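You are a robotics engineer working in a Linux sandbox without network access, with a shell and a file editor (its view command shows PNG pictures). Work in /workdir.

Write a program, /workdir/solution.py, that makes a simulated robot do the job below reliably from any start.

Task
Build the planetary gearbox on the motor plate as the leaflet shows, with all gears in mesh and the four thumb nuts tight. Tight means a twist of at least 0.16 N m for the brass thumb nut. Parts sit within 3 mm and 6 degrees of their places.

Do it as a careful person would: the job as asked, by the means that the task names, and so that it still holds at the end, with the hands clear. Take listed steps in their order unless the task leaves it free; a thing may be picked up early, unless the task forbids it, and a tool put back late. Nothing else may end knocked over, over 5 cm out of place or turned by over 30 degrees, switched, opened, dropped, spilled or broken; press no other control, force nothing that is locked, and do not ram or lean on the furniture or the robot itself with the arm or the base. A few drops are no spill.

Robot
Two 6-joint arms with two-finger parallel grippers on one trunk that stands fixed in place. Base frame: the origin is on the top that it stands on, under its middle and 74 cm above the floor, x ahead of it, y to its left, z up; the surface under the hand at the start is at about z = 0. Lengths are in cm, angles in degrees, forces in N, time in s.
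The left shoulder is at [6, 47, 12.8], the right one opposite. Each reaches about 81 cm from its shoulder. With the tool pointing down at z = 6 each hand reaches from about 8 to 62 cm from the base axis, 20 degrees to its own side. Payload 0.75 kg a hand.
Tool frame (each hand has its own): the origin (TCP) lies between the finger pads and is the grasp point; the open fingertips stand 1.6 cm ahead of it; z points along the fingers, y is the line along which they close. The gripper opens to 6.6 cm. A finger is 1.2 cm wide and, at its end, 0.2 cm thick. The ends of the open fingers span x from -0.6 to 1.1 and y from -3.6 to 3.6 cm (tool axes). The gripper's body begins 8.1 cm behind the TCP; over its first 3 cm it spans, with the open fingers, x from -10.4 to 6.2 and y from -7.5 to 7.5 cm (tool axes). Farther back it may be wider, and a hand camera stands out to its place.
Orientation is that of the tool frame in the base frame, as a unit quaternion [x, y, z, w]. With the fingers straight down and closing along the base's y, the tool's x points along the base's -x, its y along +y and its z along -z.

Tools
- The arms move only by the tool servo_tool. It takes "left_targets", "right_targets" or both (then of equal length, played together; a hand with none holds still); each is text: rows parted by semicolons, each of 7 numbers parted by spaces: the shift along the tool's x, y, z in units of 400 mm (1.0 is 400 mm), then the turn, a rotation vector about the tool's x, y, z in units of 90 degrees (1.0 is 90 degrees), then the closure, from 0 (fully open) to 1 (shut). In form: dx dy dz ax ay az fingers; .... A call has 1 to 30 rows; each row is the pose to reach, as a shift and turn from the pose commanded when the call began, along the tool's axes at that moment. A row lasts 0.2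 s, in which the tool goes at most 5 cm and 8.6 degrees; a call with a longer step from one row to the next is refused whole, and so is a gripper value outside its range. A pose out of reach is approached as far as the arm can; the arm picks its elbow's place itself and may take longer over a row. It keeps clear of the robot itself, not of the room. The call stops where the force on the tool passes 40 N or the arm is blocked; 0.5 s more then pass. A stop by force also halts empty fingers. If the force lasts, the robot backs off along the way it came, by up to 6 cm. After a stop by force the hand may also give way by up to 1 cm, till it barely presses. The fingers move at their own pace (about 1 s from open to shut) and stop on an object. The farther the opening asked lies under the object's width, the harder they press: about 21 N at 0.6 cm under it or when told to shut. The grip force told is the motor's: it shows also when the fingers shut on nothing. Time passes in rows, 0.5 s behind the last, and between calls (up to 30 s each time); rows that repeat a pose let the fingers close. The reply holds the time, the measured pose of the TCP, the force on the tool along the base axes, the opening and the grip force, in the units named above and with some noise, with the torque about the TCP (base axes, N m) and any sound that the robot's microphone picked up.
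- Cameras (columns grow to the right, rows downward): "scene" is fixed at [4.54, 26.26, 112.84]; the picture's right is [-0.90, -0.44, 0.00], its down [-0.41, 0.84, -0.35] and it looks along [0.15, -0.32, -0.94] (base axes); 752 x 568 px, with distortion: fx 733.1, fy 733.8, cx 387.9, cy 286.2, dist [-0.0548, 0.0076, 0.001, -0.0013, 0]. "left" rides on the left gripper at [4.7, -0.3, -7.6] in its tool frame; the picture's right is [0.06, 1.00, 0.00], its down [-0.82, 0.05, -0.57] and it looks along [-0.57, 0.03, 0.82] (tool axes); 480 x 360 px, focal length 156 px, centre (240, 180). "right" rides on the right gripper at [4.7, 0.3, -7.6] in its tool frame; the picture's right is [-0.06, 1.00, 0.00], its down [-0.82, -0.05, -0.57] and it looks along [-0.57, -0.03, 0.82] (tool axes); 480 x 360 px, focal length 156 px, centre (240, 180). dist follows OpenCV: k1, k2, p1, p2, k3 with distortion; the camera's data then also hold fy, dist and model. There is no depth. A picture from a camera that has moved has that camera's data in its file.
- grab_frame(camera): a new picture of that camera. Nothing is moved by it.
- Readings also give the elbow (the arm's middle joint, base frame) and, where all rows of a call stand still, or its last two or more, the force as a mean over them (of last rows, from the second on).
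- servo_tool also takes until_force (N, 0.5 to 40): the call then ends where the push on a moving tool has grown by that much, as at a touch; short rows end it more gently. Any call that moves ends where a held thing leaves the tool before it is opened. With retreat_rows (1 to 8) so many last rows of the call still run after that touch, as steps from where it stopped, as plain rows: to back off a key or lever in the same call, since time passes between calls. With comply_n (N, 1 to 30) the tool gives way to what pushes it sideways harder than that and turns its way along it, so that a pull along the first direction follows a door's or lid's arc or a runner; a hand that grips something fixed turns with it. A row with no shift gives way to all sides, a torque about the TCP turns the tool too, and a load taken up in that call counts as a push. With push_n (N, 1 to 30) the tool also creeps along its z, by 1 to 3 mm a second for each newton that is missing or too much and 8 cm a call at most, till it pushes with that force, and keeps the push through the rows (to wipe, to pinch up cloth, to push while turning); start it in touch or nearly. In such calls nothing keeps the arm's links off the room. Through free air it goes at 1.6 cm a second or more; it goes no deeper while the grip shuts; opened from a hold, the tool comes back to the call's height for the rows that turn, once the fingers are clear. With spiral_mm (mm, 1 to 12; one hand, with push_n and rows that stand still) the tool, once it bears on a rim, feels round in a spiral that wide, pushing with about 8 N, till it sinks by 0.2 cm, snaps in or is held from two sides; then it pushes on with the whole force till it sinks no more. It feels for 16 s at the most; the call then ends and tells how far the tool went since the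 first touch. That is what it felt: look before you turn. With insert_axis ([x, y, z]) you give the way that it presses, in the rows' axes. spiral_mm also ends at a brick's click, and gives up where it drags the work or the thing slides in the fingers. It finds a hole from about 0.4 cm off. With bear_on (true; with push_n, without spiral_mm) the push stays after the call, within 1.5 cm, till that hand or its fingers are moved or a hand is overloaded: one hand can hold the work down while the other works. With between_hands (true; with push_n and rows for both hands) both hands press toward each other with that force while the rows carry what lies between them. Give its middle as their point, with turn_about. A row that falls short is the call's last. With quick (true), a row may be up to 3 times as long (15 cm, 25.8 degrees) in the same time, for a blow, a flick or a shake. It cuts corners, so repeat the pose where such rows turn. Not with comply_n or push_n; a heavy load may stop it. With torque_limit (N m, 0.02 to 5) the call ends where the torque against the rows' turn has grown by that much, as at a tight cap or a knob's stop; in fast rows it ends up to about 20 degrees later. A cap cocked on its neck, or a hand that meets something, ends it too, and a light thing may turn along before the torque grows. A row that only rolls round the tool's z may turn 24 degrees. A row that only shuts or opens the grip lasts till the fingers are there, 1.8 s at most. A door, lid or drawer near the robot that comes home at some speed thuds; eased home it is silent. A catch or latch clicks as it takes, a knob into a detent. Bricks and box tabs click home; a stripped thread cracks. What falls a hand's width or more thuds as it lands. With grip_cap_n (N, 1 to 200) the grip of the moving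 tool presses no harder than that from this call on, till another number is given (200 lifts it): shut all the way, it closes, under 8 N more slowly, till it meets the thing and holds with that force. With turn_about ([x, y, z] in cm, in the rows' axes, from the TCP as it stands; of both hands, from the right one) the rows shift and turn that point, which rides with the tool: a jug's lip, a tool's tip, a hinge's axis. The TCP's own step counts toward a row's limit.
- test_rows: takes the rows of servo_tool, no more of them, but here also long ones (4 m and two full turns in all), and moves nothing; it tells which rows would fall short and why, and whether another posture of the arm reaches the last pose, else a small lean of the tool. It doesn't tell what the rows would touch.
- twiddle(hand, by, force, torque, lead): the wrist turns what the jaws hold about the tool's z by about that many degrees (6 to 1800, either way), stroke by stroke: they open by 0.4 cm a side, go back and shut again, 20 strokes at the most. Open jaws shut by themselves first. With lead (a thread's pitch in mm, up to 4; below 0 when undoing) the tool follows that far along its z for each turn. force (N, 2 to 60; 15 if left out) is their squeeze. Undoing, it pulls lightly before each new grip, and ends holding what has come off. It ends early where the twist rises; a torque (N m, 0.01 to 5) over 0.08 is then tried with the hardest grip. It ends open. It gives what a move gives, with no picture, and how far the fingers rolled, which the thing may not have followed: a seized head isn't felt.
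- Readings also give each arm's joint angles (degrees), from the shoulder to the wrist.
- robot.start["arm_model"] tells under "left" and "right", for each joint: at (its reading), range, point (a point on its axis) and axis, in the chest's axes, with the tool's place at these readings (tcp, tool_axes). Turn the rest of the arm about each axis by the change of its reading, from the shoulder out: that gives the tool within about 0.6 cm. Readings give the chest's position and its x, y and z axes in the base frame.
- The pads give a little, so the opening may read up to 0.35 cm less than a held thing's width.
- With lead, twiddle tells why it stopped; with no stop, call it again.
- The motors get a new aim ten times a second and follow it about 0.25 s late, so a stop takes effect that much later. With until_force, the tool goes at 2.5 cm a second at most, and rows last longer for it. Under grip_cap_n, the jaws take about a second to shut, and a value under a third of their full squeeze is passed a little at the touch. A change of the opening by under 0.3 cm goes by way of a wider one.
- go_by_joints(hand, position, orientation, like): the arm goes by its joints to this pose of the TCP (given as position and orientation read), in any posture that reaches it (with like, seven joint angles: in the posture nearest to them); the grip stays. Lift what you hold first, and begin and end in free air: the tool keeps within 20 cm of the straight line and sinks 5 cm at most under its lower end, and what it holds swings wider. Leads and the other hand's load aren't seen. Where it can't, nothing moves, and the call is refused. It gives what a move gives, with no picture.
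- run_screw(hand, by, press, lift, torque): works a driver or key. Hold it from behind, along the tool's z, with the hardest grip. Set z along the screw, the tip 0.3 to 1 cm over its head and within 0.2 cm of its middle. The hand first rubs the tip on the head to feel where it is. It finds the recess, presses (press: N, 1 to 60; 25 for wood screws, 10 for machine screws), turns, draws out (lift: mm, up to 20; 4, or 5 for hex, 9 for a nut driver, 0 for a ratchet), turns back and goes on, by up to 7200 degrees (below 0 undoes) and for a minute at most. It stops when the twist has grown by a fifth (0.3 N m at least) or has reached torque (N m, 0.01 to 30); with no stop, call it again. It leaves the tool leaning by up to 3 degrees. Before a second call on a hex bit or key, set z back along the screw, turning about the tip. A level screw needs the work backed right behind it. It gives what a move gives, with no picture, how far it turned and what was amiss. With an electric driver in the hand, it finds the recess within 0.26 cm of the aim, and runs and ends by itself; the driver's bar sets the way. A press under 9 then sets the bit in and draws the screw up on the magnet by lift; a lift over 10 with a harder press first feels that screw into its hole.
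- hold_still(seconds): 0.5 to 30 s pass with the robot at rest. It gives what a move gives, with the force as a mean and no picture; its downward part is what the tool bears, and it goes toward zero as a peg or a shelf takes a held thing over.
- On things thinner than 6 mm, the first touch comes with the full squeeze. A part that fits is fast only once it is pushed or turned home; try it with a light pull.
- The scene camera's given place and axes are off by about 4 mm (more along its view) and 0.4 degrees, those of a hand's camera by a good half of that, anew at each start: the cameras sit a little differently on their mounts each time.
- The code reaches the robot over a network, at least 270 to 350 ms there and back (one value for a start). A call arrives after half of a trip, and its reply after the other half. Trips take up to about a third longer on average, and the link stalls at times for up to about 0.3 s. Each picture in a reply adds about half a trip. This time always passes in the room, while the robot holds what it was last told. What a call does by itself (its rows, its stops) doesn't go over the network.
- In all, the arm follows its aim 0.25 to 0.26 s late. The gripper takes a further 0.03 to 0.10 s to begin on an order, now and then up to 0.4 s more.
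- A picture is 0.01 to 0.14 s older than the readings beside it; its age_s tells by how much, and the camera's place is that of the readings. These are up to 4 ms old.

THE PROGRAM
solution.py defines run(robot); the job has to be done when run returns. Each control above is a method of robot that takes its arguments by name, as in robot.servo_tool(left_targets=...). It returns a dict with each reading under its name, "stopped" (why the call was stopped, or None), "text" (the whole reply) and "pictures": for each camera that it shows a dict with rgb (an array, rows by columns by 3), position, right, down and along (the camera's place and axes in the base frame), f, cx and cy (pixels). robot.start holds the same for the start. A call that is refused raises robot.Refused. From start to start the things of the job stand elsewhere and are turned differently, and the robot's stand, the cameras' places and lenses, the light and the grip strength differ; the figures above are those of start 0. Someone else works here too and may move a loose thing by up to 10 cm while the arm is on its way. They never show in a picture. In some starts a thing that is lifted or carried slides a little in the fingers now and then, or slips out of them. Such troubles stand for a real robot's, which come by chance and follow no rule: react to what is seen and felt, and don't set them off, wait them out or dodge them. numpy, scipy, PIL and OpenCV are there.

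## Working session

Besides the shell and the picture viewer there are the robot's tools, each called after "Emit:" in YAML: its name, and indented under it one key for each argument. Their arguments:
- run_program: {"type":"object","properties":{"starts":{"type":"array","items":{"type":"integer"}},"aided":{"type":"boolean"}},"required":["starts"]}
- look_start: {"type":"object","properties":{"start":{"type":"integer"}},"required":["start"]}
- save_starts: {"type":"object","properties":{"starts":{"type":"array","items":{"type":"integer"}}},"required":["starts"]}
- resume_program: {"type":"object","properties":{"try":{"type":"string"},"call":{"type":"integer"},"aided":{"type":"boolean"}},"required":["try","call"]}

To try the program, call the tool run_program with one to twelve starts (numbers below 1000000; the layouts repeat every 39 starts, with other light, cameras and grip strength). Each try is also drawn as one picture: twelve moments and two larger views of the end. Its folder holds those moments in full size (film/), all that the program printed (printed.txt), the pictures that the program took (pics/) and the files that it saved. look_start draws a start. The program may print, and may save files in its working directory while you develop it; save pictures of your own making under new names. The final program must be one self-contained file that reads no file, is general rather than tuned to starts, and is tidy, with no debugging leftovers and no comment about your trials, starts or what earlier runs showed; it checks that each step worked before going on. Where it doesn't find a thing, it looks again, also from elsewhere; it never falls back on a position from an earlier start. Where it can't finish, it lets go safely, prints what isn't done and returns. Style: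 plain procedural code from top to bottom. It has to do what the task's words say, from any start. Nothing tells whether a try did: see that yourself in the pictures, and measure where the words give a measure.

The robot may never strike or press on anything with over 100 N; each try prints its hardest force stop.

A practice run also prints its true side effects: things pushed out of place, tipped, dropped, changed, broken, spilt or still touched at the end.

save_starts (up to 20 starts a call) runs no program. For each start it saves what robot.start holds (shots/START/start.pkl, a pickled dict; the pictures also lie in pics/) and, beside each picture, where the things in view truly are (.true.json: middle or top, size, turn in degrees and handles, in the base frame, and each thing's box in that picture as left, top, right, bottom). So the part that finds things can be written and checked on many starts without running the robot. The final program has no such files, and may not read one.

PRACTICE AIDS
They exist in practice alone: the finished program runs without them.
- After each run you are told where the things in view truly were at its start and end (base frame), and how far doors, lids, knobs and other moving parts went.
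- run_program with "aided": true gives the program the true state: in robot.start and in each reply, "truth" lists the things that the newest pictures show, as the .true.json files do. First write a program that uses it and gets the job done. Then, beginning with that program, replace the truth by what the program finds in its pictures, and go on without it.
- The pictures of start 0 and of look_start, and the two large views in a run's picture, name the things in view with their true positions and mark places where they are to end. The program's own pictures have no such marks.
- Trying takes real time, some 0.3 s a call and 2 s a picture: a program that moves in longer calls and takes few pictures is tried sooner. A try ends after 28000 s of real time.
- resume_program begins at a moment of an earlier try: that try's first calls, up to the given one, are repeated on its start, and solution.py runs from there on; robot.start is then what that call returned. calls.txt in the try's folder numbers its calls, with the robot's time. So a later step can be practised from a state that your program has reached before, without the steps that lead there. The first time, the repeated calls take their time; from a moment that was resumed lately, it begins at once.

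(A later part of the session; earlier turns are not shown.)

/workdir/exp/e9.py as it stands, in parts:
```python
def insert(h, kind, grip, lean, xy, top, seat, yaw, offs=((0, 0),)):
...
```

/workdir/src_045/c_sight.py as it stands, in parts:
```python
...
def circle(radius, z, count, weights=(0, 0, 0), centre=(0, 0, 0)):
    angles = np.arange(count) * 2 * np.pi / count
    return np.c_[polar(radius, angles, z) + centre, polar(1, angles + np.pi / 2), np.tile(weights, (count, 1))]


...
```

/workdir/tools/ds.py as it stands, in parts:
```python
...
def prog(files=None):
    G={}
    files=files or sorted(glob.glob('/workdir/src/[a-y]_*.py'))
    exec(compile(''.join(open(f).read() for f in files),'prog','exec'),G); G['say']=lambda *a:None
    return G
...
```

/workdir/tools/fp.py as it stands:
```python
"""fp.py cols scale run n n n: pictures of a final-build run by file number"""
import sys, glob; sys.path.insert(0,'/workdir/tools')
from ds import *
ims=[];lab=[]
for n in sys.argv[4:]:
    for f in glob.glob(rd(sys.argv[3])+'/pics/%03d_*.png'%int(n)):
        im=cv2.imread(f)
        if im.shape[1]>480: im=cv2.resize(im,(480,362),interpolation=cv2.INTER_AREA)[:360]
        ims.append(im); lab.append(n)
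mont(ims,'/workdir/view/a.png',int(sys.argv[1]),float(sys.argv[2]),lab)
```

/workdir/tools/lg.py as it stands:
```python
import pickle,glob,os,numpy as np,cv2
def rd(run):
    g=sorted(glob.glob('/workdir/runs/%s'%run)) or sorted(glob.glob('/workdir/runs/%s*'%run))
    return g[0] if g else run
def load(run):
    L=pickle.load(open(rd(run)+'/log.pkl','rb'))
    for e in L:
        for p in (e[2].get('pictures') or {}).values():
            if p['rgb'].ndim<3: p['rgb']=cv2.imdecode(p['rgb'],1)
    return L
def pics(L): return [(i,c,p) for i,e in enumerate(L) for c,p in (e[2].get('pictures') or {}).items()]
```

View /workdir/runs/046_start132/film.png

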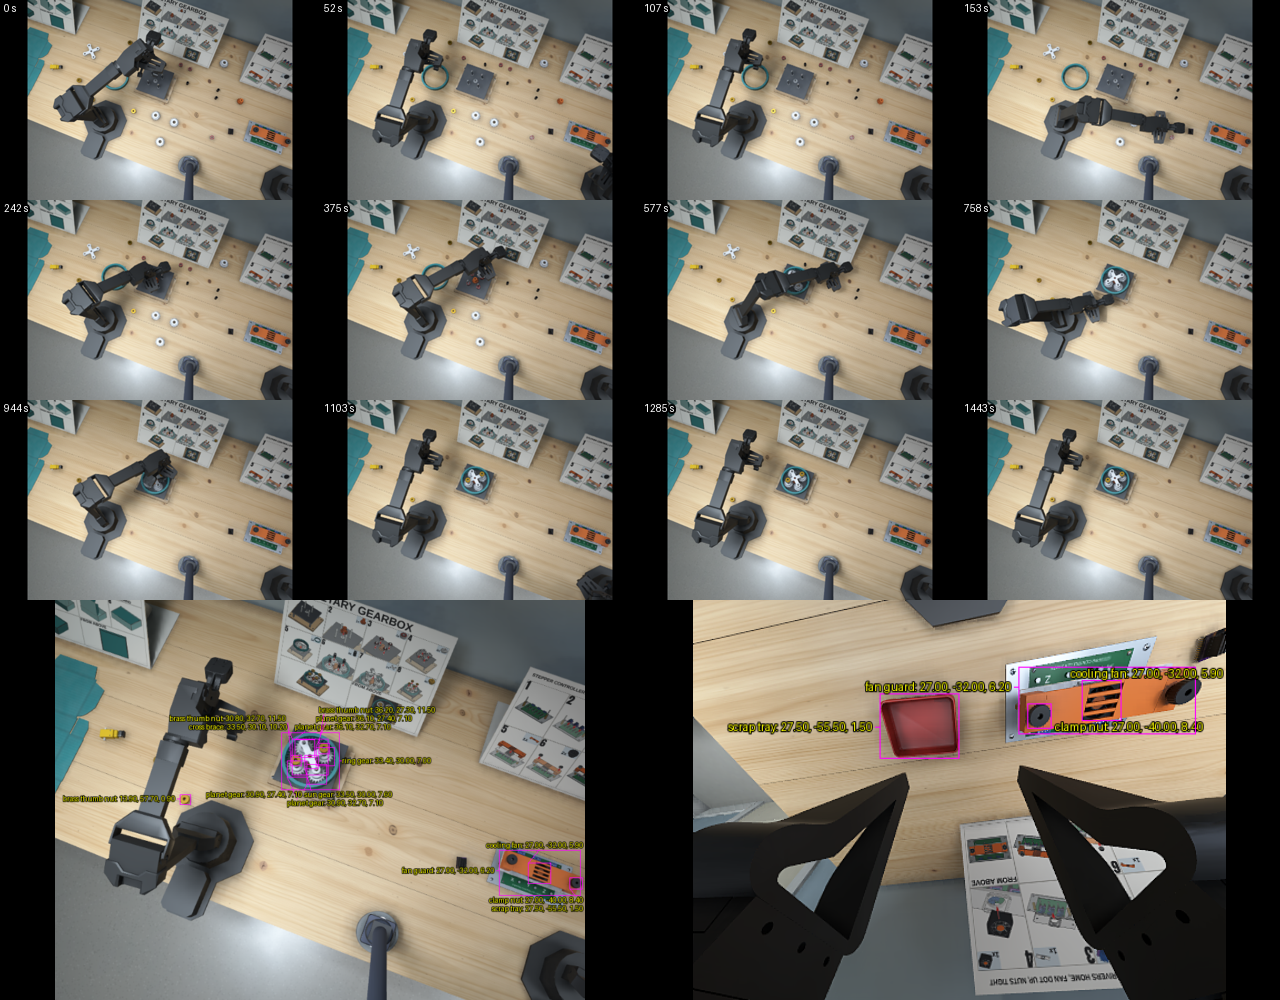

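```bash
cd /workdir && awk '$1>=390 && $1<=582' runs/046_start132/trace.txt | grep -vE "^ *[0-9]+ +(plate|above|worked|down|stroke|miss|seated)" | cut -c1-200; python - <<'E'
import pickle,numpy as np
np.set_printoptions(precision=2,suppress=True)
for s in (58,395,497,598,684,716):
    arm,job=pickle.load(open('/workdir/runs/046_start132/state_%d.pkl'%s,'rb'))
    print(s,job['dazzled'],job['placers'])
    for p in job['parts']:
        if p['kind']=='nut': print('  ',p['place'],round(p['evidence'],2),p['doubts'],p['tilt'],len(p['tried']))
E
cat tools/pics.py; cat src/d_parts.py
```

```text
 395 t 748.4
 395 MOVE nut [15.83 34.92] left (0, 0) 1 0.1 0 TRUE [15.8, 35.4] yaw -140.0 tilt 0 z 0.0
 397    rests ['0: 1.50 0.84', '57: 1.12 0.73', '90: 0.93 0.53', '180: 0.90 0.49'] 1.0
 397    locate [15.69 35.12  0.19] -50.9 0.88 120 120 by [-0.14  0.19  0.19]
 399    rests ['0: 1.56 0.88', '57: 0.81 0.46', '90: 0.64 0.37', '180: 0.94 0.56'] 1.0
 399    locate [15.69 35.09  0.05] -50.9 0.84 120 120 by [ 0.   -0.02 -0.14]
 402    held [ 0.56 -0.03 -0.   -0.02 -0.01 -0.02] 0.76 2.37
 404    held [ 0.2   0.65 -0.   -0.06 -0.01  0.01] 0.81 2.37
 406    held [ 0.09  0.78  0.   -0.03 -0.02 -0.04] 0.77 2.37
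 441    twists [0.3  0.31]
 444 t 870.7
 444 MOVE nut [50.6  51.71] left (0, 0) 3 1.9 0 TRUE [30.8, 32.7] yaw -133.0 tilt 0 z 10.7
 448    rests ['0: 1.64 0.88', '57: 1.08 0.64', '90: 0.94 0.48', '180: 1.02 0.55'] 1.0
 448    locate [50.45 51.9  -0.1 ] 111.0 0.83 120 120 by [-0.14  0.19 -0.1 ]
 450    rests ['0: 1.56 0.85', '57: 1.05 0.63', '90: 0.64 0.35', '180: 0.72 0.39'] 1.0
 450    locate [50.45 51.85 -0.11] 111.0 0.82 120 120 by [-0.   -0.05 -0.01]
 453    held [ 0.31  1.59  0.   -0.01 -0.01 -0.03] 0.82 2.37
 456    held [ 0.41  0.27 -0.   -0.   -0.01 -0.03] 0.68 2.37
 458    held [ 0.7   1.18  0.   -0.02 -0.02 -0.01] 0.74 2.37
 494    twists [0.05 0.27 0.31]
 497 t 1002.6
 497 MOVE nut [20.94 68.91] left (-30, 0) [array([15., 12.,  0.])] 18.2 0 TRUE [30.8, 32.7] yaw -133.0 tilt 0 z 10.7
 501    rests ['0: 0.35 0.13', '57: 0.55 0.30', '90: 0.56 0.34', '180: 0.57 0.43'] 0.84
 501    locate [21.38 69.22 -0.41] 400.7 0.46 108 120 by [ 0.43  0.32 -0.41]
 501    NOT THERE
 503    look round 0 0 2
 505    look round 100 0 2
 508    look round -100 1 2
 508 t 1027.9
 508 MOVE nut [23.17 85.1 ] left (0, 0) 0 2.3 0 TRUE [30.8, 32.7] yaw -133.0 tilt 0 z 10.7
 511    rests ['0: 0.68 0.28', '57: 0.79 0.42', '90: 0.76 0.46', '180: 0.58 0.29'] 0.49
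 511    locate [22.68 85.46 -0.  ] 65.7 0.32 120 120 by [-0.49  0.36 -0.  ]
 511    NOT THERE
 513    look round 0 1 2
 515    look round 100 1 2
 518    look round -100 1 2
 518 t 1050.4
 518 SURVEY
 561 t 1121.4
 561 MOVE nut [20.85 68.88] left (-30, 0) [array([15., 12.,  0.])] 20.9 0 TRUE [21.0, 68.8] yaw 51.0 tilt 0 z 0.0
 563    rests ['0: 0.64 0.41', '57: 0.48 0.23', '90: 0.54 0.28', '180: 0.58 0.41'] 0.8
 563    locate [21.36 69.28 -0.44] 400.8 0.42 107 120 by [ 0.51  0.39 -0.44]
 563    NOT THERE
 565    look round 0 1 2
 567    look round 100 1 2
 570    look round -100 1 2
 570 t 1147.0
 570 MOVE nut [23.   85.21] left (0, 0) 0 7.3 0 TRUE [21.0, 68.8] yaw 51.0 tilt 0 z 0.0
 573    rests ['0: 0.71 0.31', '57: 0.85 0.47', '90: 0.70 0.39', '180: 0.62 0.33'] 0.57
 573    locate [22.68 85.46  0.01] 66.0 0.34 120 120 by [-0.32  0.25  0.01]
 573    NOT THERE
 575    look round 0 1 2
 577    look round 100 1 2
 580    look round -100 1 2
 580 t 1169.8
 580 MOVE nut [23.64 83.98] left (0, 0) 0 2.3 0 TRUE [21.0, 68.8] yaw 51.0 tilt 0 z 0.0
 582    rests ['0: 0.74 0.28', '57: 0.65 0.31', '90: 0.94 0.49', '180: 0.69 0.30'] 0.81
 582    locate [23.44 83.37 -0.09] 64.5 0.34 120 120 by [-0.2  -0.61 -0.09]
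 582    NOT THERE
58 {'right': np.False_, 'scene': np.False_, 'left': np.False_} ['left']
   [20.96 68.9   0.  ] 1.36 0 0 0
   [15.81 35.04  0.  ] 4.88 0 0 0
   [23.17 85.1   0.  ] 0.15 0 0 0
   [50.63 51.74  0.  ] 4.39 0 0 0
   [13.9  57.45  0.  ] 0.92 0 0 0
395 {'right': np.False_, 'scene': np.False_, 'left': np.False_} ['left']
   [20.94 68.91  0.  ] 2.22 0 0 0
   [15.83 34.92  0.  ] 5.86 0 0 0
   [23.17 85.1   0.  ] 0.15 0 0 0
   [50.6  51.71  0.  ] 5.15 0 0 0
   [13.9  57.45  0.  ] 0.92 0 0 0
497 {'right': np.False_, 'scene': np.False_, 'left': np.False_} ['left']
   [20.94 68.91  0.  ] 2.22 0 0 0
   [23.17 85.1   0.  ] 0.15 0 0 0
   [13.9  57.45  0.  ] 0.92 0 0 0
598 {'right': np.False_, 'scene': np.False_, 'left': np.False_} ['left']
   [20.83 68.93  0.  ] 5.58 2 0 2
   [23.   85.21  0.  ] 0 2 0 2
   [13.58 57.77  0.  ] 5.81 0 0 0
   [23.66 83.92  0.  ] 0.28 2 0 2
684 {'right': np.False_, 'scene': np.False_, 'left': np.False_} ['left']
   [20.87 68.91  0.  ] 8.56 2 0 2
   [23.05 85.09  0.  ] 0.3 2 0 2
   [13.59 57.77  0.  ] 7.61 0 0 0
   [23.66 83.92  0.  ] 0.28 2 0 2
716 {'right': np.False_, 'scene': np.False_, 'left': np.False_} ['left']
   [20.89 68.94  0.  ] 3.88 3 0 3
   [23.05 85.09  0.  ] 0 3 0 3
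   [13.57 57.78  0.  ] 9.19 0 0 0
   [23.65 83.92  0.  ] 0 3 0 3
"""pics.py cols scale run:call ... : the pictures of these calls"""
import sys; sys.path.insert(0,'/workdir/tools')
from ds import *
ims=[];lab=[];C={}
for a in sys.argv[3:]:
    run,call=a.split(':')
    if run not in C: C[run]=pickle.load(open(rd(run)+'/log.pkl','rb'))
    for c,p in C[run][int(call)][2]['pictures'].items():
        if int(call)==0 and c!='scene': continue
        im=p['rgb'] if p['rgb'].ndim==3 else cv2.imdecode(p['rgb'],1)
        if im.shape[1]>480 and len(sys.argv)>4: im=cv2.resize(im,(480,362),interpolation=cv2.INTER_AREA)[:360]
        ims.append(im[...,::-1]); lab.append(a)
mont(ims,'/workdir/view/a.png',int(sys.argv[1]),float(sys.argv[2]),lab)

# ---------------------------------------------------------------- the parts' outlines

LIGHTER, REDDER, BLUER, ANY = np.full(3, 1 / 3), np.array([1, -0.5, -0.5]), np.array([0, -0.5, 1.0]), np.zeros(3)

# A part in any pose. tint: how its surroundings differ from it in colour; top and foot: the circles on its faces;
# fallen and stray: how well its outline has to fit before it counts as fallen over, or as lying on the gearbox.
SEAL = [(0.912, -REDDER), (0.6, REDDER)]
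LOOKS = {
    'sun': dict(tint=np.array([-0.7, 0.3, 0.7]), top=[(0.26, LIGHTER)], foot=[(0.26, LIGHTER)],
                fallen=1.15, stray=0.35),
    'bearing': dict(tint=ANY, top=SEAL, foot=SEAL, fallen=1.15, stray=0.37),
    'planet': dict(tint=np.array([0.7, 0, -1]), top=[(0.75, LIGHTER), (1.48, ANY)], foot=[(1.12, LIGHTER)] * 2,
                   fallen=1.3, stray=0.35),
    'spacer': dict(tint=LIGHTER, top=[], foot=[], fallen=1.75, stray=0.39),
    'nut': dict(tint=BLUER, top=[(0.41, LIGHTER)], foot=[(0.45, LIGHTER)], fallen=1.0, stray=0.29)}


def cylinder(camera, radius, low, high, count, weights):
    """The silhouette of a cylinder round the z axis: a half of each rim and its two sides."""
    distance, bearing, edges = np.hypot(*camera[:2, 3]), np.arctan2(camera[1, 3], camera[0, 3]), []
    for z, end in ((high, 1), (low, -1)):
        rim, over = circle(radius, z, count, weights), np.sign(camera[2, 3] - z)
        rim[:, 3:6] *= over
        edges.append(rim[(rim[:, :2] @ camera[:2, 3] > radius ** 2) != (over == end)])
    if distance > 1.5 * radius:
        half, count = np.arccos(radius / distance), int(np.clip((high - low) * 6, 6, 12))
        edges += [line(polar(radius, bearing + half, low), polar(radius, bearing + half, high), count, weights),
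                  line(polar(radius, bearing - half, high), polar(radius, bearing - half, low), count, weights)]
    return np.concatenate(edges)


def part_edges(kind, camera):
    """The edges of a part that stands at the origin, as this camera sees them."""
    top = PARTS[kind]['height']
    if kind == 'sun':
        edges = [circle(0.26, top - 0.1, 16, [1, 0, 0]), circle(0.94, top, 40)]
    elif kind == 'bearing':
        edges = [circle(0.912, top, 40, -REDDER), circle(0.6, top, 24, REDDER)]
    elif kind == 'planet':
        edges = [circle(0.75, top, 40, [0, 0, 1]), circle(1.48, top, 40)]
    elif kind == 'spacer':
        edges = [cylinder(camera, 0.65, 0, top, 32, LIGHTER), circle(0.46, top, 16, LIGHTER)]
    elif kind == 'nut':
        edges = [cylinder(camera, 1.16, 0.72, top, 32, weights) for weights in (BLUER, ANY)] + [circle(0.41, top, 32)]
    elif kind == 'ring':
        edges = [circle(7.17, top, 120, REDDER)]
    else:
        arm = np.concatenate([circle(1.04, top, 24, centre=[ORBIT, 0, 0])[np.r_[0:9, 16:24]],
                              circle(0.42, top, 12, [0, 0, 1], [ORBIT, 0, 0]),
                              line([1.2, -0.8, top], [2.7, -0.8, top], 5), line([2.7, 0.8, top], [1.2, 0.8, top], 5)])
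        edges = [np.c_[arm[:, :3] @ rot_z(angle).T, arm[:, 3:6] @ rot_z(angle).T, arm[:, 6:]]
                 for angle in np.arange(4) * np.pi / 2]
    return np.concatenate(edges)


def outline_edges(kind, camera):
    """The silhouette and the nearer face of a part at the origin, as a camera on any side of it sees them."""
    part, looks, edges = PARTS[kind], LOOKS[kind], []
    discs = [(min(one[0], other[0]), one[1], other[1]) for one, other in zip(part['profile'], part['profile'][1:])]
    teeth_show = 'teeth' in part and abs(camera[2, 3]) > 0.7 * np.hypot(*camera[:2, 3])
    for disc in discs[int(teeth_show):]:
        outline = cylinder(camera, disc[0] - 0.02, *disc[1:], int(min(disc[0], 1.2) * 40), looks['tint'])
        rays = camera[:3, 3] - outline[:, :3]
        rays /= np.linalg.norm(rays, axis=1, keepdims=True)
        x, y, z = np.moveaxis(outline[:, None, :3] + np.linspace(-3, 3, 61)[:, None] * rays[:, None], -1, 0)
        clear = np.ones(len(outline), bool)
        for radius, low, high in set(discs) - {disc}:
            clear &= ~((np.hypot(x, y) < radius) & (z > low) & (z < high)).any(1)
        edges.append(outline[clear])
    for z, end, face in ((part['height'], 1, looks['top']), (0, -1, looks['foot'])):
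        if (camera[2, 3] - z) * end > 0.25 * np.hypot(*camera[:2, 3]):
            edges += [circle(radius, z, 20, weights * end) for radius, weights in face]
    return np.concatenate(edges)


def standing(x):
    """The pose of an upright part from its x, y, z and turn."""
    return pose(rot_z(x[3]), x[:3])


def resting(kind, x, tilt):
    """The pose of a part that rests with its middle over x, y on the height z, and its top tilted toward its turn."""
    lowest = min(z * np.cos(tilt) - radius * abs(np.sin(tilt)) for radius, z in PARTS[kind]['profile'])
    return standing(x) @ pose(rot_y(tilt), [-np.sin(tilt) * PARTS[kind]['height'] / 2, 0, -lowest])


def edge_scores(view, frame, edges, shifts):
    """How well a part's edges lie on the picture's, for each of these shifts of its pose."""
    camera = invert(frame) @ view['camera']
    normals = edge_normals(view, camera, edges)[1][:, None]
    pixels = project(view, camera, edges[:, None, :3] + shifts @ frame[:3, :3])
    right, left = (sample(view['image'], pixels + side * normals) for side in (0.8, -0.8))
    return np.nan_to_num(np.tanh(contrast(right - left, edges) * shade_gain((right + left) / 2) / 40)).mean(0)


def best_match(view, kind, place, reach, turns, tilt=None):
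    """Slides and turns a part's edges, or with a tilt its outline, over the picture; gives where they fit best."""
    steps, best = np.arange(-reach, reach + 1e-6, 0.08), (-1, place)
    shifts = grid(steps, steps, [0])
    for turn in turns:
        frame = resting(kind, place + [0, 0, 0, turn], tilt or 0)
        edges = (part_edges if tilt is None else outline_edges)(kind, invert(frame) @ view['camera'])
        scores = edge_scores(view, frame, edges[::2], shifts)
        best = max(best, (scores.max(), place + np.r_[shifts[scores.argmax()], turn]), key=lambda one: one[0])
    return best[1]


def fit_part(view, kind, place, prior, spread, reaches=(3, 2, 1.5), tilt=None):
    spread = np.r_[spread, 0.2 if kind == 'brace' or np.sin(tilt or 0) > 0.1 else 1e-4]
    edges = part_edges if tilt is None else outline_edges
    return fit_edges([view], lambda x: [invert(resting(kind, x, tilt or 0)) @ view['camera']],
                     lambda camera: edges(kind, camera), place, spread, reaches, prior=prior)


def fit_held(hand, view):
    """Corrects the held part's pose in the tool's frame; if it isn't as it was taken, tries how it may have slid."""
    held, mount = ARM[hand]['held'], camera_mount(hand)
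    spread = np.r_[[1.5 * DEG] * 2, 3 * DEG if held['kind'] == 'brace' else 1e-4, 0.25, 0.1, 0.1]

    def fit_near(grip, x):
        fit = fit_edges([view], lambda y: [invert(grip @ twist(y)) @ mount],
                        lambda camera: part_edges(held['kind'], camera), x, spread, (5, 3, 2, 1.5), prior=np.zeros(6))
        return fit['share'], grip @ twist(fit['x'])

    share, grip = fit_near(held['taken'], untwist(invert(held['taken']) @ held['grip']))
    say('   held', untwist(invert(held['taken']) @ grip) * [57, 57, 57, 1, 1, 1], round(share, 2), ARM[hand]['width'])
    if share > 0.5:
        held['grip'] = grip
        return
    slides = [pose(rot_y(tilt * DEG), [x, 0, z + 1]) @ shifted(held['grip'], -UP)
              for x in (-0.4, 0, 0.4) for z in (-0.5, 0, 0.5) for tilt in (-8, 0, 8)]
    share, grip = max((fit_near(slide, np.zeros(6)) for slide in slides), key=lambda fit: fit[0])
    if share > 0.72:
        say('   SLID', untwist(invert(held['taken']) @ grip) * [57, 57, 57, 1, 1, 1], round(share, 2))
        held['grip'] = held['taken'] = grip


def tooth_turn(view, frame, kind):
    """How far a gear's teeth are turned in this frame."""
    teeth, colour = PARTS[kind]['teeth'], {'sun': [1, 0, -1], 'planet': [0, 0, 1], 'ring': [-1, 1, 0]}[kind]
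    angles = np.arange(teeth * 12) * np.pi / 6 / teeth
    points = apply(frame, polar(PARTS[kind]['pitch_radius'] + np.array([[-0.08], [0], [0.08]]), angles, TOOTH_TOP))
    values = (sample(view['image'], project(view, view['camera'], points)) @ colour).mean(0)
    values -= np.mean([np.roll(values, k) for k in range(-6, 6)], 0)
    return np.angle(np.nansum(values * np.exp(1j * teeth * angles))) / teeth
```

```bash
cd /workdir && rm -f view/a.png && python tools/pics.py 3 1 046_start132:501 046_start132:563 046_start132:686 046_start132:688 046_start132:511 046_start132:503; python - <<'E'
import pickle,numpy as np
np.set_printoptions(precision=2,suppress=True,linewidth=200)
L=pickle.load(open('/workdir/runs/046_start132/log.pkl','rb'))
for i in (500,501,562,563,685,686,687,688):
    r=L[i][2]; print(i,L[i][0],r.get('left_position'),r.get('left_joint angles'),r.get('left_grip_width'),r['stopped'])
print(L[500][3]['left']['shoulder'],L[500][3]['left']['errors'][:6]*57.3)
E
```

```text
500 servo_tool [23.42, 71.11, 6.18] [-50.2, 16.2, 0.0, 106.9, -6.0, 85.7, -6.8] 4.51 None
501 grab_frame None None None None
562 servo_tool [23.27, 71.07, 6.28] [-50.4, 15.6, 0.0, 107.4, -5.9, 85.4, -7.2] 4.51 None
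563 grab_frame None None None None
685 servo_tool [23.27, 71.11, 6.35] [-50.4, 15.9, 0.0, 107.0, -6.0, 86.0, -7.0] 4.51 None
686 grab_frame None None None None
687 servo_tool [21.99, 70.04, 1.79] [-50.9, 18.6, 0.0, 113.5, -6.3, 76.6, -6.5] 4.51 None
688 grab_frame None None None None
[ 6.   47.01 12.8 ] [ 0.45  0.36 -0.36 -1.04  0.78  1.36]
```

View /workdir/view/a.png

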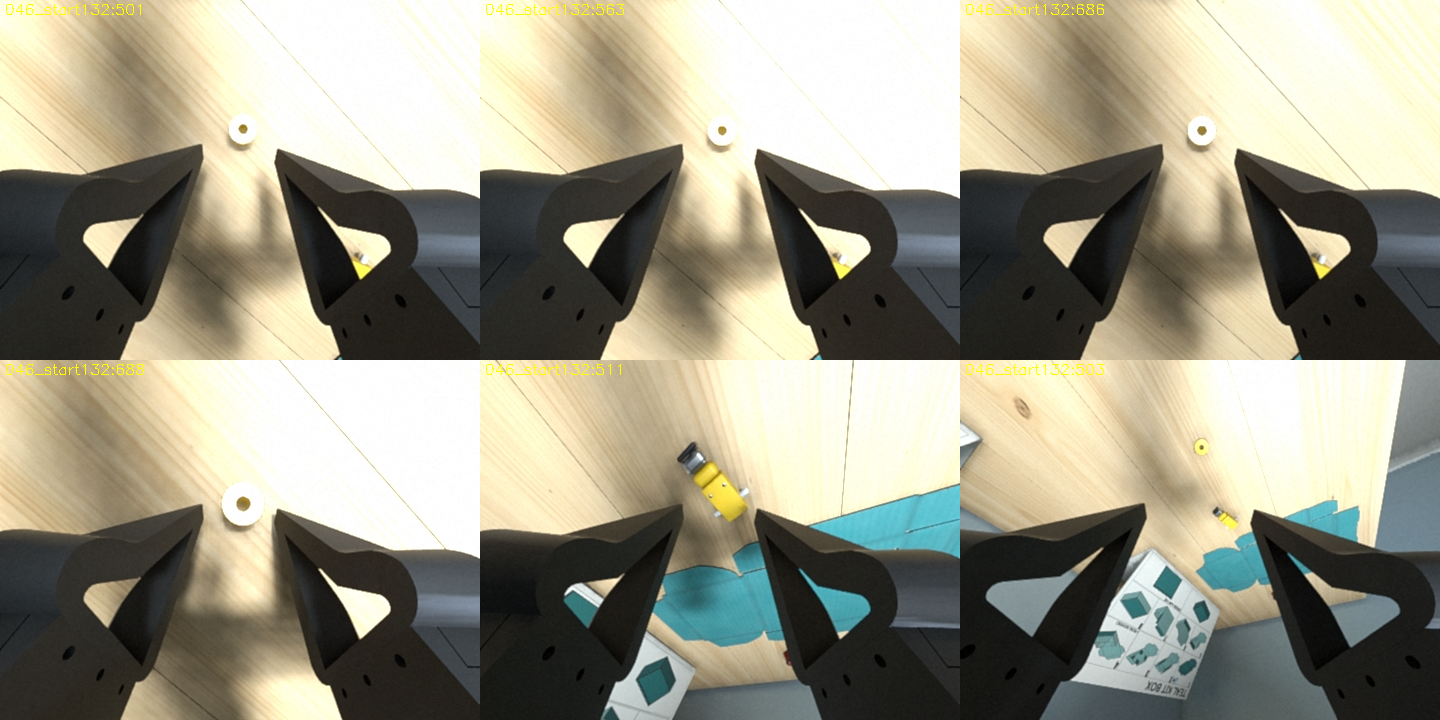

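```bash
cd /workdir && cat > tools/st.py <<'E'
"""helpers to load a checkpoint"""
import sys; sys.path.insert(0,'/workdir/tools')
from ds import *
def state(run,call,G=None):
    G=G or prog(); arm,job=pickle.load(open(rd(run)+'/state_%d.pkl'%call,'rb'))
    G['JOB'].clear(); G['JOB'].update(job)
    for h in G['HANDS']: G['ARM'][h].update(arm[h])
    G['map_table'](); return G
def mapimg(G):
    hh=(G['JOB']['room']<0).sum(0)
    col=cv2.applyColorMap(np.uint8(hh*10),cv2.COLORMAP_JET); col[hh==0]=255
    col=cv2.resize(col[::-1,::-1],None,fx=3,fy=3,interpolation=cv2.INTER_NEAREST)
    at=lambda p:(int((100-p[1])*6),int((90-p[0])*6))
    for p in G['JOB']['parts']: cv2.circle(col,at(p['place']),int(G['radius_of'](p['kind'])*6),(0,160,0) if p['evidence']>1.2 else (0,0,0),2)
    for p in G['robot_posts'](): cv2.circle(col,at(p),int(p[3]*6),(128,128,128),1)
    return col
E
rm -f view/a.png; python - <<'E'
import sys; sys.path.insert(0,'/workdir/tools')
from st import *
G=state('046_start132',497)
cv2.imwrite('view/a.png',mapimg(G))
for p in G['candidates']('nut'):
    o=G['pick_options'](p); print(p['place'],{k:round(v[0],1) for k,v in o.items()})
E
```

```text
[20.94 68.91  0.  ] {('left', (0, 0)): np.float64(86.3), ('left', (10, 0)): np.float64(85.6), ('left', (-10, 0)): np.float64(70.0), ('left', (20, 0)): np.float64(73.0), ('left', (-20, 0)): np.float64(49.4), ('left', (30, 0)): np.float64(71.8), ('left', (-30, 0)): np.float64(14.7), ('left', (40, 0)): np.float64(46.9)}
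[13.9  57.45  0.  ] {('left', (0, 0)): np.float64(180.2), ('left', (10, 0)): np.float64(214.9), ('left', (-10, 0)): np.float64(141.5), ('left', (20, 0)): np.float64(157.9), ('left', (-20, 0)): np.float64(138.1), ('left', (30, 0)): np.float64(111.5), ('left', (-30, 0)): np.float64(79.4), ('left', (40, 0)): np.float64(66.9)}
[23.17 85.1   0.  ] {('left', (0, 0)): np.float64(2.0), ('left', (10, 0)): np.float64(2.1), ('left', (-10, 0)): np.float64(2.1), ('left', (20, 0)): np.float64(2.3), ('left', (-20, 0)): np.float64(2.3), ('left', (30, 0)): np.float64(2.7), ('left', (-30, 0)): np.float64(2.7), ('left', (40, 0)): np.float64(3.8)}
```

View /workdir/view/a.png

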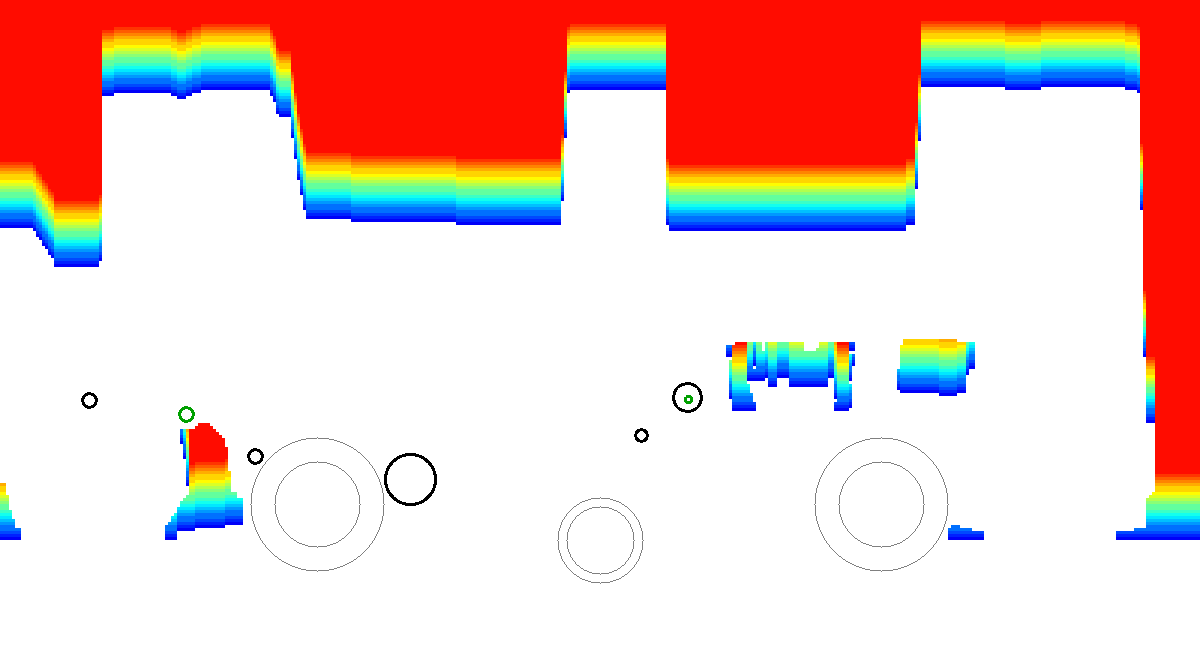

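```bash
cd /workdir && cat src/c_sight.py; awk '$1>=684 && $1<=690' runs/046_start132/trace.txt | cut -c1-160
```

```text
# ---------------------------------------------------------------- edges in the hand cameras' pictures

def project(view, camera, points):
    local = (points - camera[:3, 3]) @ camera[:3, :3]
    return local[..., :2] / np.maximum(local[..., 2:], 0.05) * view['f'] + view['centre']


def cover(view, camera, points, margin=5):
    """Blanks the part of the picture behind the hull of these points."""
    hull = cv2.convexHull(np.clip(project(view, camera, points), -4000, 4000).round().astype(np.int32))
    mask = np.zeros(view['image'].shape[:2], np.uint8)
    cv2.fillConvexPoly(mask, hull, 1)
    cv2.polylines(mask, [hull], True, 1, margin)
    view['image'][mask > 0] = np.nan


def plain_view(name, picture):
    """A picture, freed of its lens's distortion, with its camera where the robot says it is."""
    image, f, centre = picture['rgb'].astype(np.float32), picture['f'], np.array([picture['cx'], picture['cy']])
    if picture.get('dist') is not None:
        lens = np.array([[f, 0, centre[0]], [0, picture.get('fy', f), centre[1]], [0, 0, 1]])
        image = cv2.undistort(image, lens, np.array(picture['dist'], float), None, lens * [1, f / lens[1, 1], 1])
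    image = cv2.GaussianBlur(image, (0, 0), 0.55)
    return {'name': name, 'image': image, 'camera': given_camera(picture), 'f': f, 'centre': centre}


def place_view(view):
    """Puts a hand camera's view where the arm's errors, as known by now, say it was taken."""
    view['tool'] = true_tool(view['name'], view['q'])
    view['camera'] = view['tool'] @ camera_mount(view['name'])
    return view


def make_view(hand, picture, fingers=False):
    arm, view = ARM[hand], plain_view(hand, picture)
    view.update(q=inverse(hand, shifted(view['camera'], -arm['camera shift']) @ invert(arm['drawn mount'])))
    place_view(view)
    for side in () if fingers else (-1, 1):
        for corners in (FINGER_CORNERS, FINGER_BOSS):
            cover(view, camera_mount(hand), (corners + [0, arm['width'] / 2, 0]) * [1, side, 1], 3)
    return view


def sample(image, pixels):
    """The picture's colours at these pixels; nan where it is blanked or ends."""
    flat = pixels.reshape(-1, pixels.shape[-2], 2).astype(np.float32)
    colours = cv2.remap(image, flat, None, cv2.INTER_LINEAR, borderValue=[np.nan] * 4)
    return colours.reshape(pixels.shape[:-1] + image.shape[2:])


def edge_normals(view, camera, edges):
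    """Edges are rows of (point, tangent, colour weights); the normals point to their right."""
    pixels = project(view, camera, edges[:, :3])
    along = project(view, camera, edges[:, :3] + 1e-3 * edges[:, 3:6]) - pixels
    return pixels, along[:, ::-1] * [-1, 1] / (np.linalg.norm(along, axis=1, keepdims=True) + 1e-12)


def contrast(change, edges):
    """How strongly a change of colour across each edge is of the kind expected; any kind, if it has no weights."""
    weights = edges[:, None, 6:]
    return np.where(weights.any(-1), (change * weights).sum(-1), np.sqrt((change ** 2).mean(-1)))


def shade_gain(colours):
    """Edges in the shade count for more, by up to three times."""
    return np.clip(120 / (np.nan_to_num(colours.mean(-1), nan=120) + 20), 1, 3)


def snap(view, camera, edges, reach):
    """For each edge point, the best edge within reach pixels across it: pixel, normal and strength."""
    pixels, normals = edge_normals(view, camera, edges)
    steps = np.arange(-reach - 1, reach + 1.01, 0.5)
    colours = sample(view['image'], pixels[:, None] + steps[:, None] * normals[:, None])
    strength = contrast(colours[:, 2:] - colours[:, :-2], edges) * shade_gain(colours[:, len(steps) // 2, None])
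    steps = steps[1:-1]
    before, peak, after = strength[:, :-2], strength[:, 1:-1], strength[:, 2:]
    score = np.where((peak >= before) & (peak > after), peak, 0) * np.exp(-0.5 * (steps[1:-1] / reach) ** 2)
    rows, best = np.arange(len(edges)), score.argmax(1)
    before, peak, after = before[rows, best], peak[rows, best], after[rows, best]
    offsets = steps[1:-1][best] + np.nan_to_num(0.25 * (before - after) / np.minimum(before - 2 * peak + after, -1e-6))
    seen = np.isfinite(strength[:, len(steps) // 2]) & ~(colours > 252).all((1, 2))
    return pixels + offsets[:, None] * normals, normals, np.where(seen, np.where(score[rows, best] > 0, peak, 0), -1)


def fit_edges(views, cameras, edges, x, spread, reaches, faint=6.0, prior=None):
    """Moves x, from which cameras(x) places each view's camera in the model, till the edges lie on the pictures'."""
    prior = x if prior is None else prior
    for reach in reaches:
        models = [edges(camera) for camera in cameras(x)]
        found = [snap(view, camera, model, reach) for view, camera, model in zip(views, cameras(x), models)]
        strength = np.concatenate([one[2] for one in found])

        def misses(y):
            return np.concatenate([((project(view, camera, model[:, :3]) - one[0]) * one[1]).sum(1)
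                                   for view, camera, model, one in zip(views, cameras(y), models, found)])

        scale = max(reach / 5, 0.3)
        for _ in range(3):
            weights = (strength > faint) / np.hypot(scale, misses(x)) / 1.5
            x, information = solve(lambda y: np.r_[misses(y) * weights, (y - prior) / spread], x, 1)
    hits = (strength > faint) & (abs(misses(x)) < 0.8)
    return {'x': x, 'information': information, 'hits': hits, 'seen': strength >= 0,
            'share': hits.sum() / max((strength >= 0).sum(), 1)}


def line(start, end, count, weights=(0, 0, 0)):
    points = np.linspace(start, end, 2 * count + 1)[1::2]
    return np.c_[points, np.tile(np.r_[np.subtract(end, start), weights], (count, 1))]


def circle(radius, z, count, weights=(0, 0, 0), centre=(0, 0, 0)):
    angles = np.arange(count) * 2 * np.pi / count
    return np.c_[polar(radius, angles, z) + centre, polar(1, angles + np.pi / 2), np.tile(weights, (count, 1))]


def seat_camera(hand, pictures):
    """Finds how the hand's camera sits on its mount from the edges of the open fingers."""
    arm, edges = ARM[hand], []
    for start, end in FINGER_EDGES + [0, FULL_OPENING / 2, 0]:
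        start, end = start + 0.12 * (end - start), end + 0.15 * (start - end)
        edges += [line(start, end, 30, [-1, 0, 0]), line(end * [1, -1, 1], start * [1, -1, 1], 30, [-1, 0, 0])]
    views = [make_view(hand, picture, True) for picture in pictures]
    fit = fit_edges(views, lambda x: [arm['drawn mount'] @ twist(x)] * len(views), lambda _: np.concatenate(edges),
                    np.zeros(6), np.r_[[0.15 * DEG] * 3, [0.25] * 3], (14, 8, 4, 2, 2), 15)
    arm['mount'] = arm['drawn mount'] @ twist(fit['x'])


# ---------------------------------------------------------------- the plate, and the arms' errors seen against it

def plate_frame(place=None):
    x, y, yaw = JOB['plate'] if place is None else place
    return pose(rot_z(yaw), [x, y, PLATE_TOP])


def plate_edges(camera):
    """The plate's outline: the lower edge of the sides that face the camera, the upper edge of the others."""
    edges = []
    for angle in np.arange(4) * np.pi / 2:
        out, along = polar(1, angle), polar(PLATE_HALF - 0.15, angle + np.pi / 2)
        middle = out * PLATE_HALF - UP * PLATE_THICK * (camera[:3, 3] @ out > PLATE_HALF)
        edges.append(line(middle - along, middle + along, 50, [1, 0, 0]))
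    return np.concatenate(edges)


def fit_plate(view, camera, reaches, spread):
    fit = fit_edges([view], lambda x: [camera @ twist(x)], plate_edges, np.zeros(6), spread, reaches, 10)
    fit['camera'] = camera @ twist(fit['x'])
    fit['sides'] = int((fit['hits'].reshape(4, -1).sum(1) >= 8).sum())
    return fit


def calibrate(rounds=4):
    """Fits both arms' errors and the plate's place to all sightings of the plate."""
    def misses(x):
        to_plate, out = invert(plate_frame(x[40:])), []
        for sighting in JOB['sightings']:
            hand = sighting['hand']
            errors = x[20 * HANDS.index(hand):][:20]
            camera = to_plate @ true_tool(hand, sighting['q'], errors) @ camera_mount(hand, errors)
            out.append(sighting['root'] @ untwist(invert(sighting['camera']) @ camera))
        return np.array(out)

    x = np.r_[ARM['left']['errors'], ARM['right']['errors'], JOB['plate']]
    prior, spread = np.r_[np.zeros(40), JOB['plate guess']], np.r_[ERROR_SPREAD, ERROR_SPREAD, 3, 3, 0.1]
    weights = 1
    for _ in range(rounds):
        x, _ = solve(lambda y: np.r_[(y - prior) / spread, (weights * misses(y)).ravel()], x, 1)
        weights = 1 / np.sqrt(1 + (misses(x) ** 2).sum(1, keepdims=True) / 30)
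    ARM['left']['errors'], ARM['right']['errors'], JOB['plate'] = x[:20], x[20:40], x[40:]


def note_sighting(view, fit):
    scatter = np.linalg.inv(fit['information']) + np.diag(np.r_[[0.06 * DEG] * 3, [0.02] * 3] ** 2)
    JOB['sightings'].append({'hand': view['name'], 'q': view['q'], 'camera': fit['camera'],
                             'root': np.linalg.cholesky(np.linalg.inv(scatter)).T})

 684 t 1357.9
 684 MOVE nut [20.87 68.91] left (-30, 0) [array([15., 12.,  0.])] 31.9 0 TRUE [13.9, 57.7] yaw 61.0 tilt 0 z 0.0
 686    rests ['0: 0.33 0.13', '57: 0.49 0.25', '90: 0.59 0.34', '180: 0.56 0.41'] 0.8
 686    locate [21.35 69.24 -0.53] 400.8 0.53 108 120 by [ 0.48  0.33 -0.53]
 688    rests ['0: 0.32 0.16', '57: 0.47 0.23', '90: 0.43 0.22', '180: 0.15 0.06'] 0.73
 688    locate [21.52 68.98 -0.31] 400.8 0.21 75 96 by [ 0.17 -0.26  0.22]
 688    NOT THERE close
```

```bash
cd /workdir && ls runs/045_start140/pics/*.png | wc -l; ls runs/045_start140/pics/*.png | tail -120 | xargs -n1 basename | tr '\n' ' '; echo; head -3 runs/045_start140/calls.txt | cut -c1-200; grep -n "grab" runs/045_start140/calls.txt | tail -125 | cut -c1-60 | awk 'NR%6==1'
```

```text
306
691_left.png 693_left.png 696_left.png 698_left.png 700_left.png 702_left.png 704_left.png 707_right.png 709_right.png 711_right.png 713_right.png 715_right.png 717_right.png 719_right.png 721_right.png 723_right.png 725_right.png 727_scene.png 730_left.png 732_left.png 735_left.png 742_left.png 744_left.png 746_left.png 748_left.png 751_left.png 754_left.png 756_left.png 758_left.png 762_left.png 764_left.png 766_left.png 768_left.png 771_left.png 774_left.png 776_left.png 778_left.png 780_left.png 782_left.png 784_left.png 787_left.png 790_left.png 792_left.png 795_left.png 797_left.png 799_left.png 801_left.png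 804_left.png 807_left.png 809_left.png 811_left.png 814_left.png 817_left.png 819_left.png 821_left.png 824_left.png 828_left.png 830_left.png 832_left.png 835_left.png 838_left.png 840_left.png 842_left.png 845_left.png 848_left.png 850_left.png 852_left.png 854_left.png 856_left.png 858_left.png 861_left.png 865_left.png 867_left.png 869_left.png 872_left.png 875_left.png 877_left.png 879_left.png 882_left.png 885_left.png 887_left.png 889_left.png 892_left.png 894_left.png 896_left.png 898_left.png 900_left.png 902_left.png 904_left.png 907_left.png 909_left.png 911_left.png 913_left.png 916_right.png 918_right.png 920_right.png 922_right.png 924_right.png 926_right.png 928_right.png 930_right.png 932_right.png 934_right.png 936_scene.png 939_left.png 941_left.png 943_left.png 945_left.png 948_left.png 951_left.png 953_left.png 955_left.png 957_left.png 959_left.png 961_left.png 964_left.png 967_left.png 969_left.png 971_left.png 974_left.png 
1 0.9 s go_by_joints
2 4.4 s servo_tool
3 5.4 s go_by_joints
621:621 1259.8 s grab_frame
634:634 1286.5 s grab_frame
647:647 1309.2 s grab_frame
659:659 1325.6 s grab_frame
672:672 1352.4 s grab_frame
691:691 1389.6 s grab_frame
705:705 1422.6 s grab_frame
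719:719 1457.2 s grab_frame
733:733 1489.0 s grab_frame
747:747 1522.1 s grab_frame
762:762 1561.4 s grab_frame
777:777 1596.5 s grab_frame
791:791 1631.2 s grab_frame
805:805 1664.0 s grab_frame
821:821 1707.3 s grab_frame
834:834 1731.7 s grab_frame
846:846 1750.5 s grab_frame
859:859 1771.5 s grab_frame
871:871 1792.2 s grab_frame
886:886 1829.0 s grab_frame
899:899 1859.4 s grab_frame
```

```bash
cd /workdir && ls runs/045_start140/pics/*.png | xargs -n1 basename | sed 's/_left.png//' | awk '$1+0>=400 && $1+0<=735' | tr '\n' ' '; rm -f view/a.png; python tools/fp.py 6 0.5 045_start140 $(ls runs/045_start140/pics/*.png | xargs -n1 basename | sed 's/_.*//' | awk '$1+0>=585 && $1+0<=684' | head -36)
```

```text
401 406_right.png 408_right.png 410_right.png 413_right.png 423 426 429 431 433 437 440 442 444 447 451 453 457 460 462 464 467 469 471 512 515 517 520 522 524 566 570 572 575 583 585 588 590 592 639 642 644 647 654 656 659 666 668 671 674 676 678 680 682 685 687 689 691 693 696 698 700 702 704 707_right.png 709_right.png 711_right.png 713_right.png 715_right.png 717_right.png 719_right.png 721_right.png 723_right.png 725_right.png 727_scene.png 730 732 735 
```

View /workdir/view/a.png

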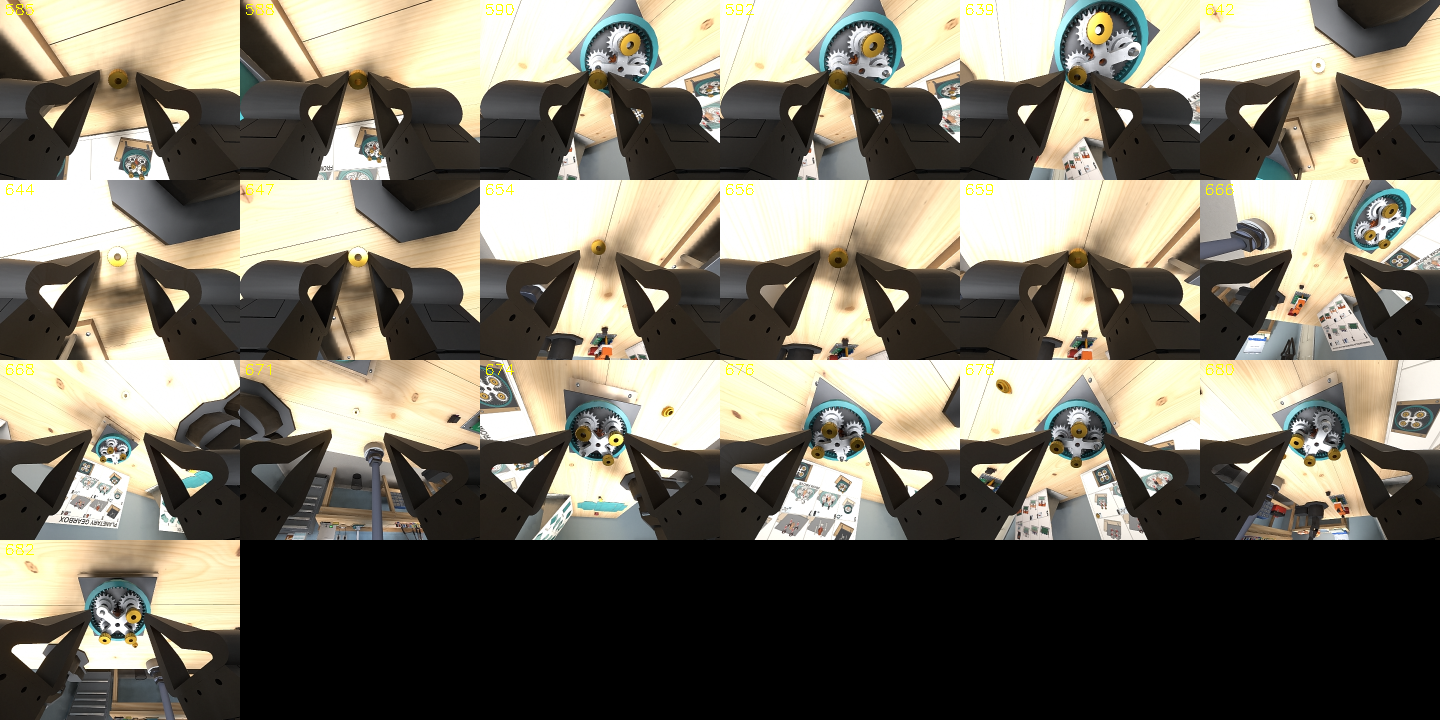

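```bash
cd /workdir && rm -f view/a.png; python tools/fp.py 6 0.5 045_start140 $(ls runs/045_start140/pics/*.png | xargs -n1 basename | sed 's/_.*//' | awk '$1+0>=730 && $1+0<=900' | head -54)
```

```text
(no output)
```

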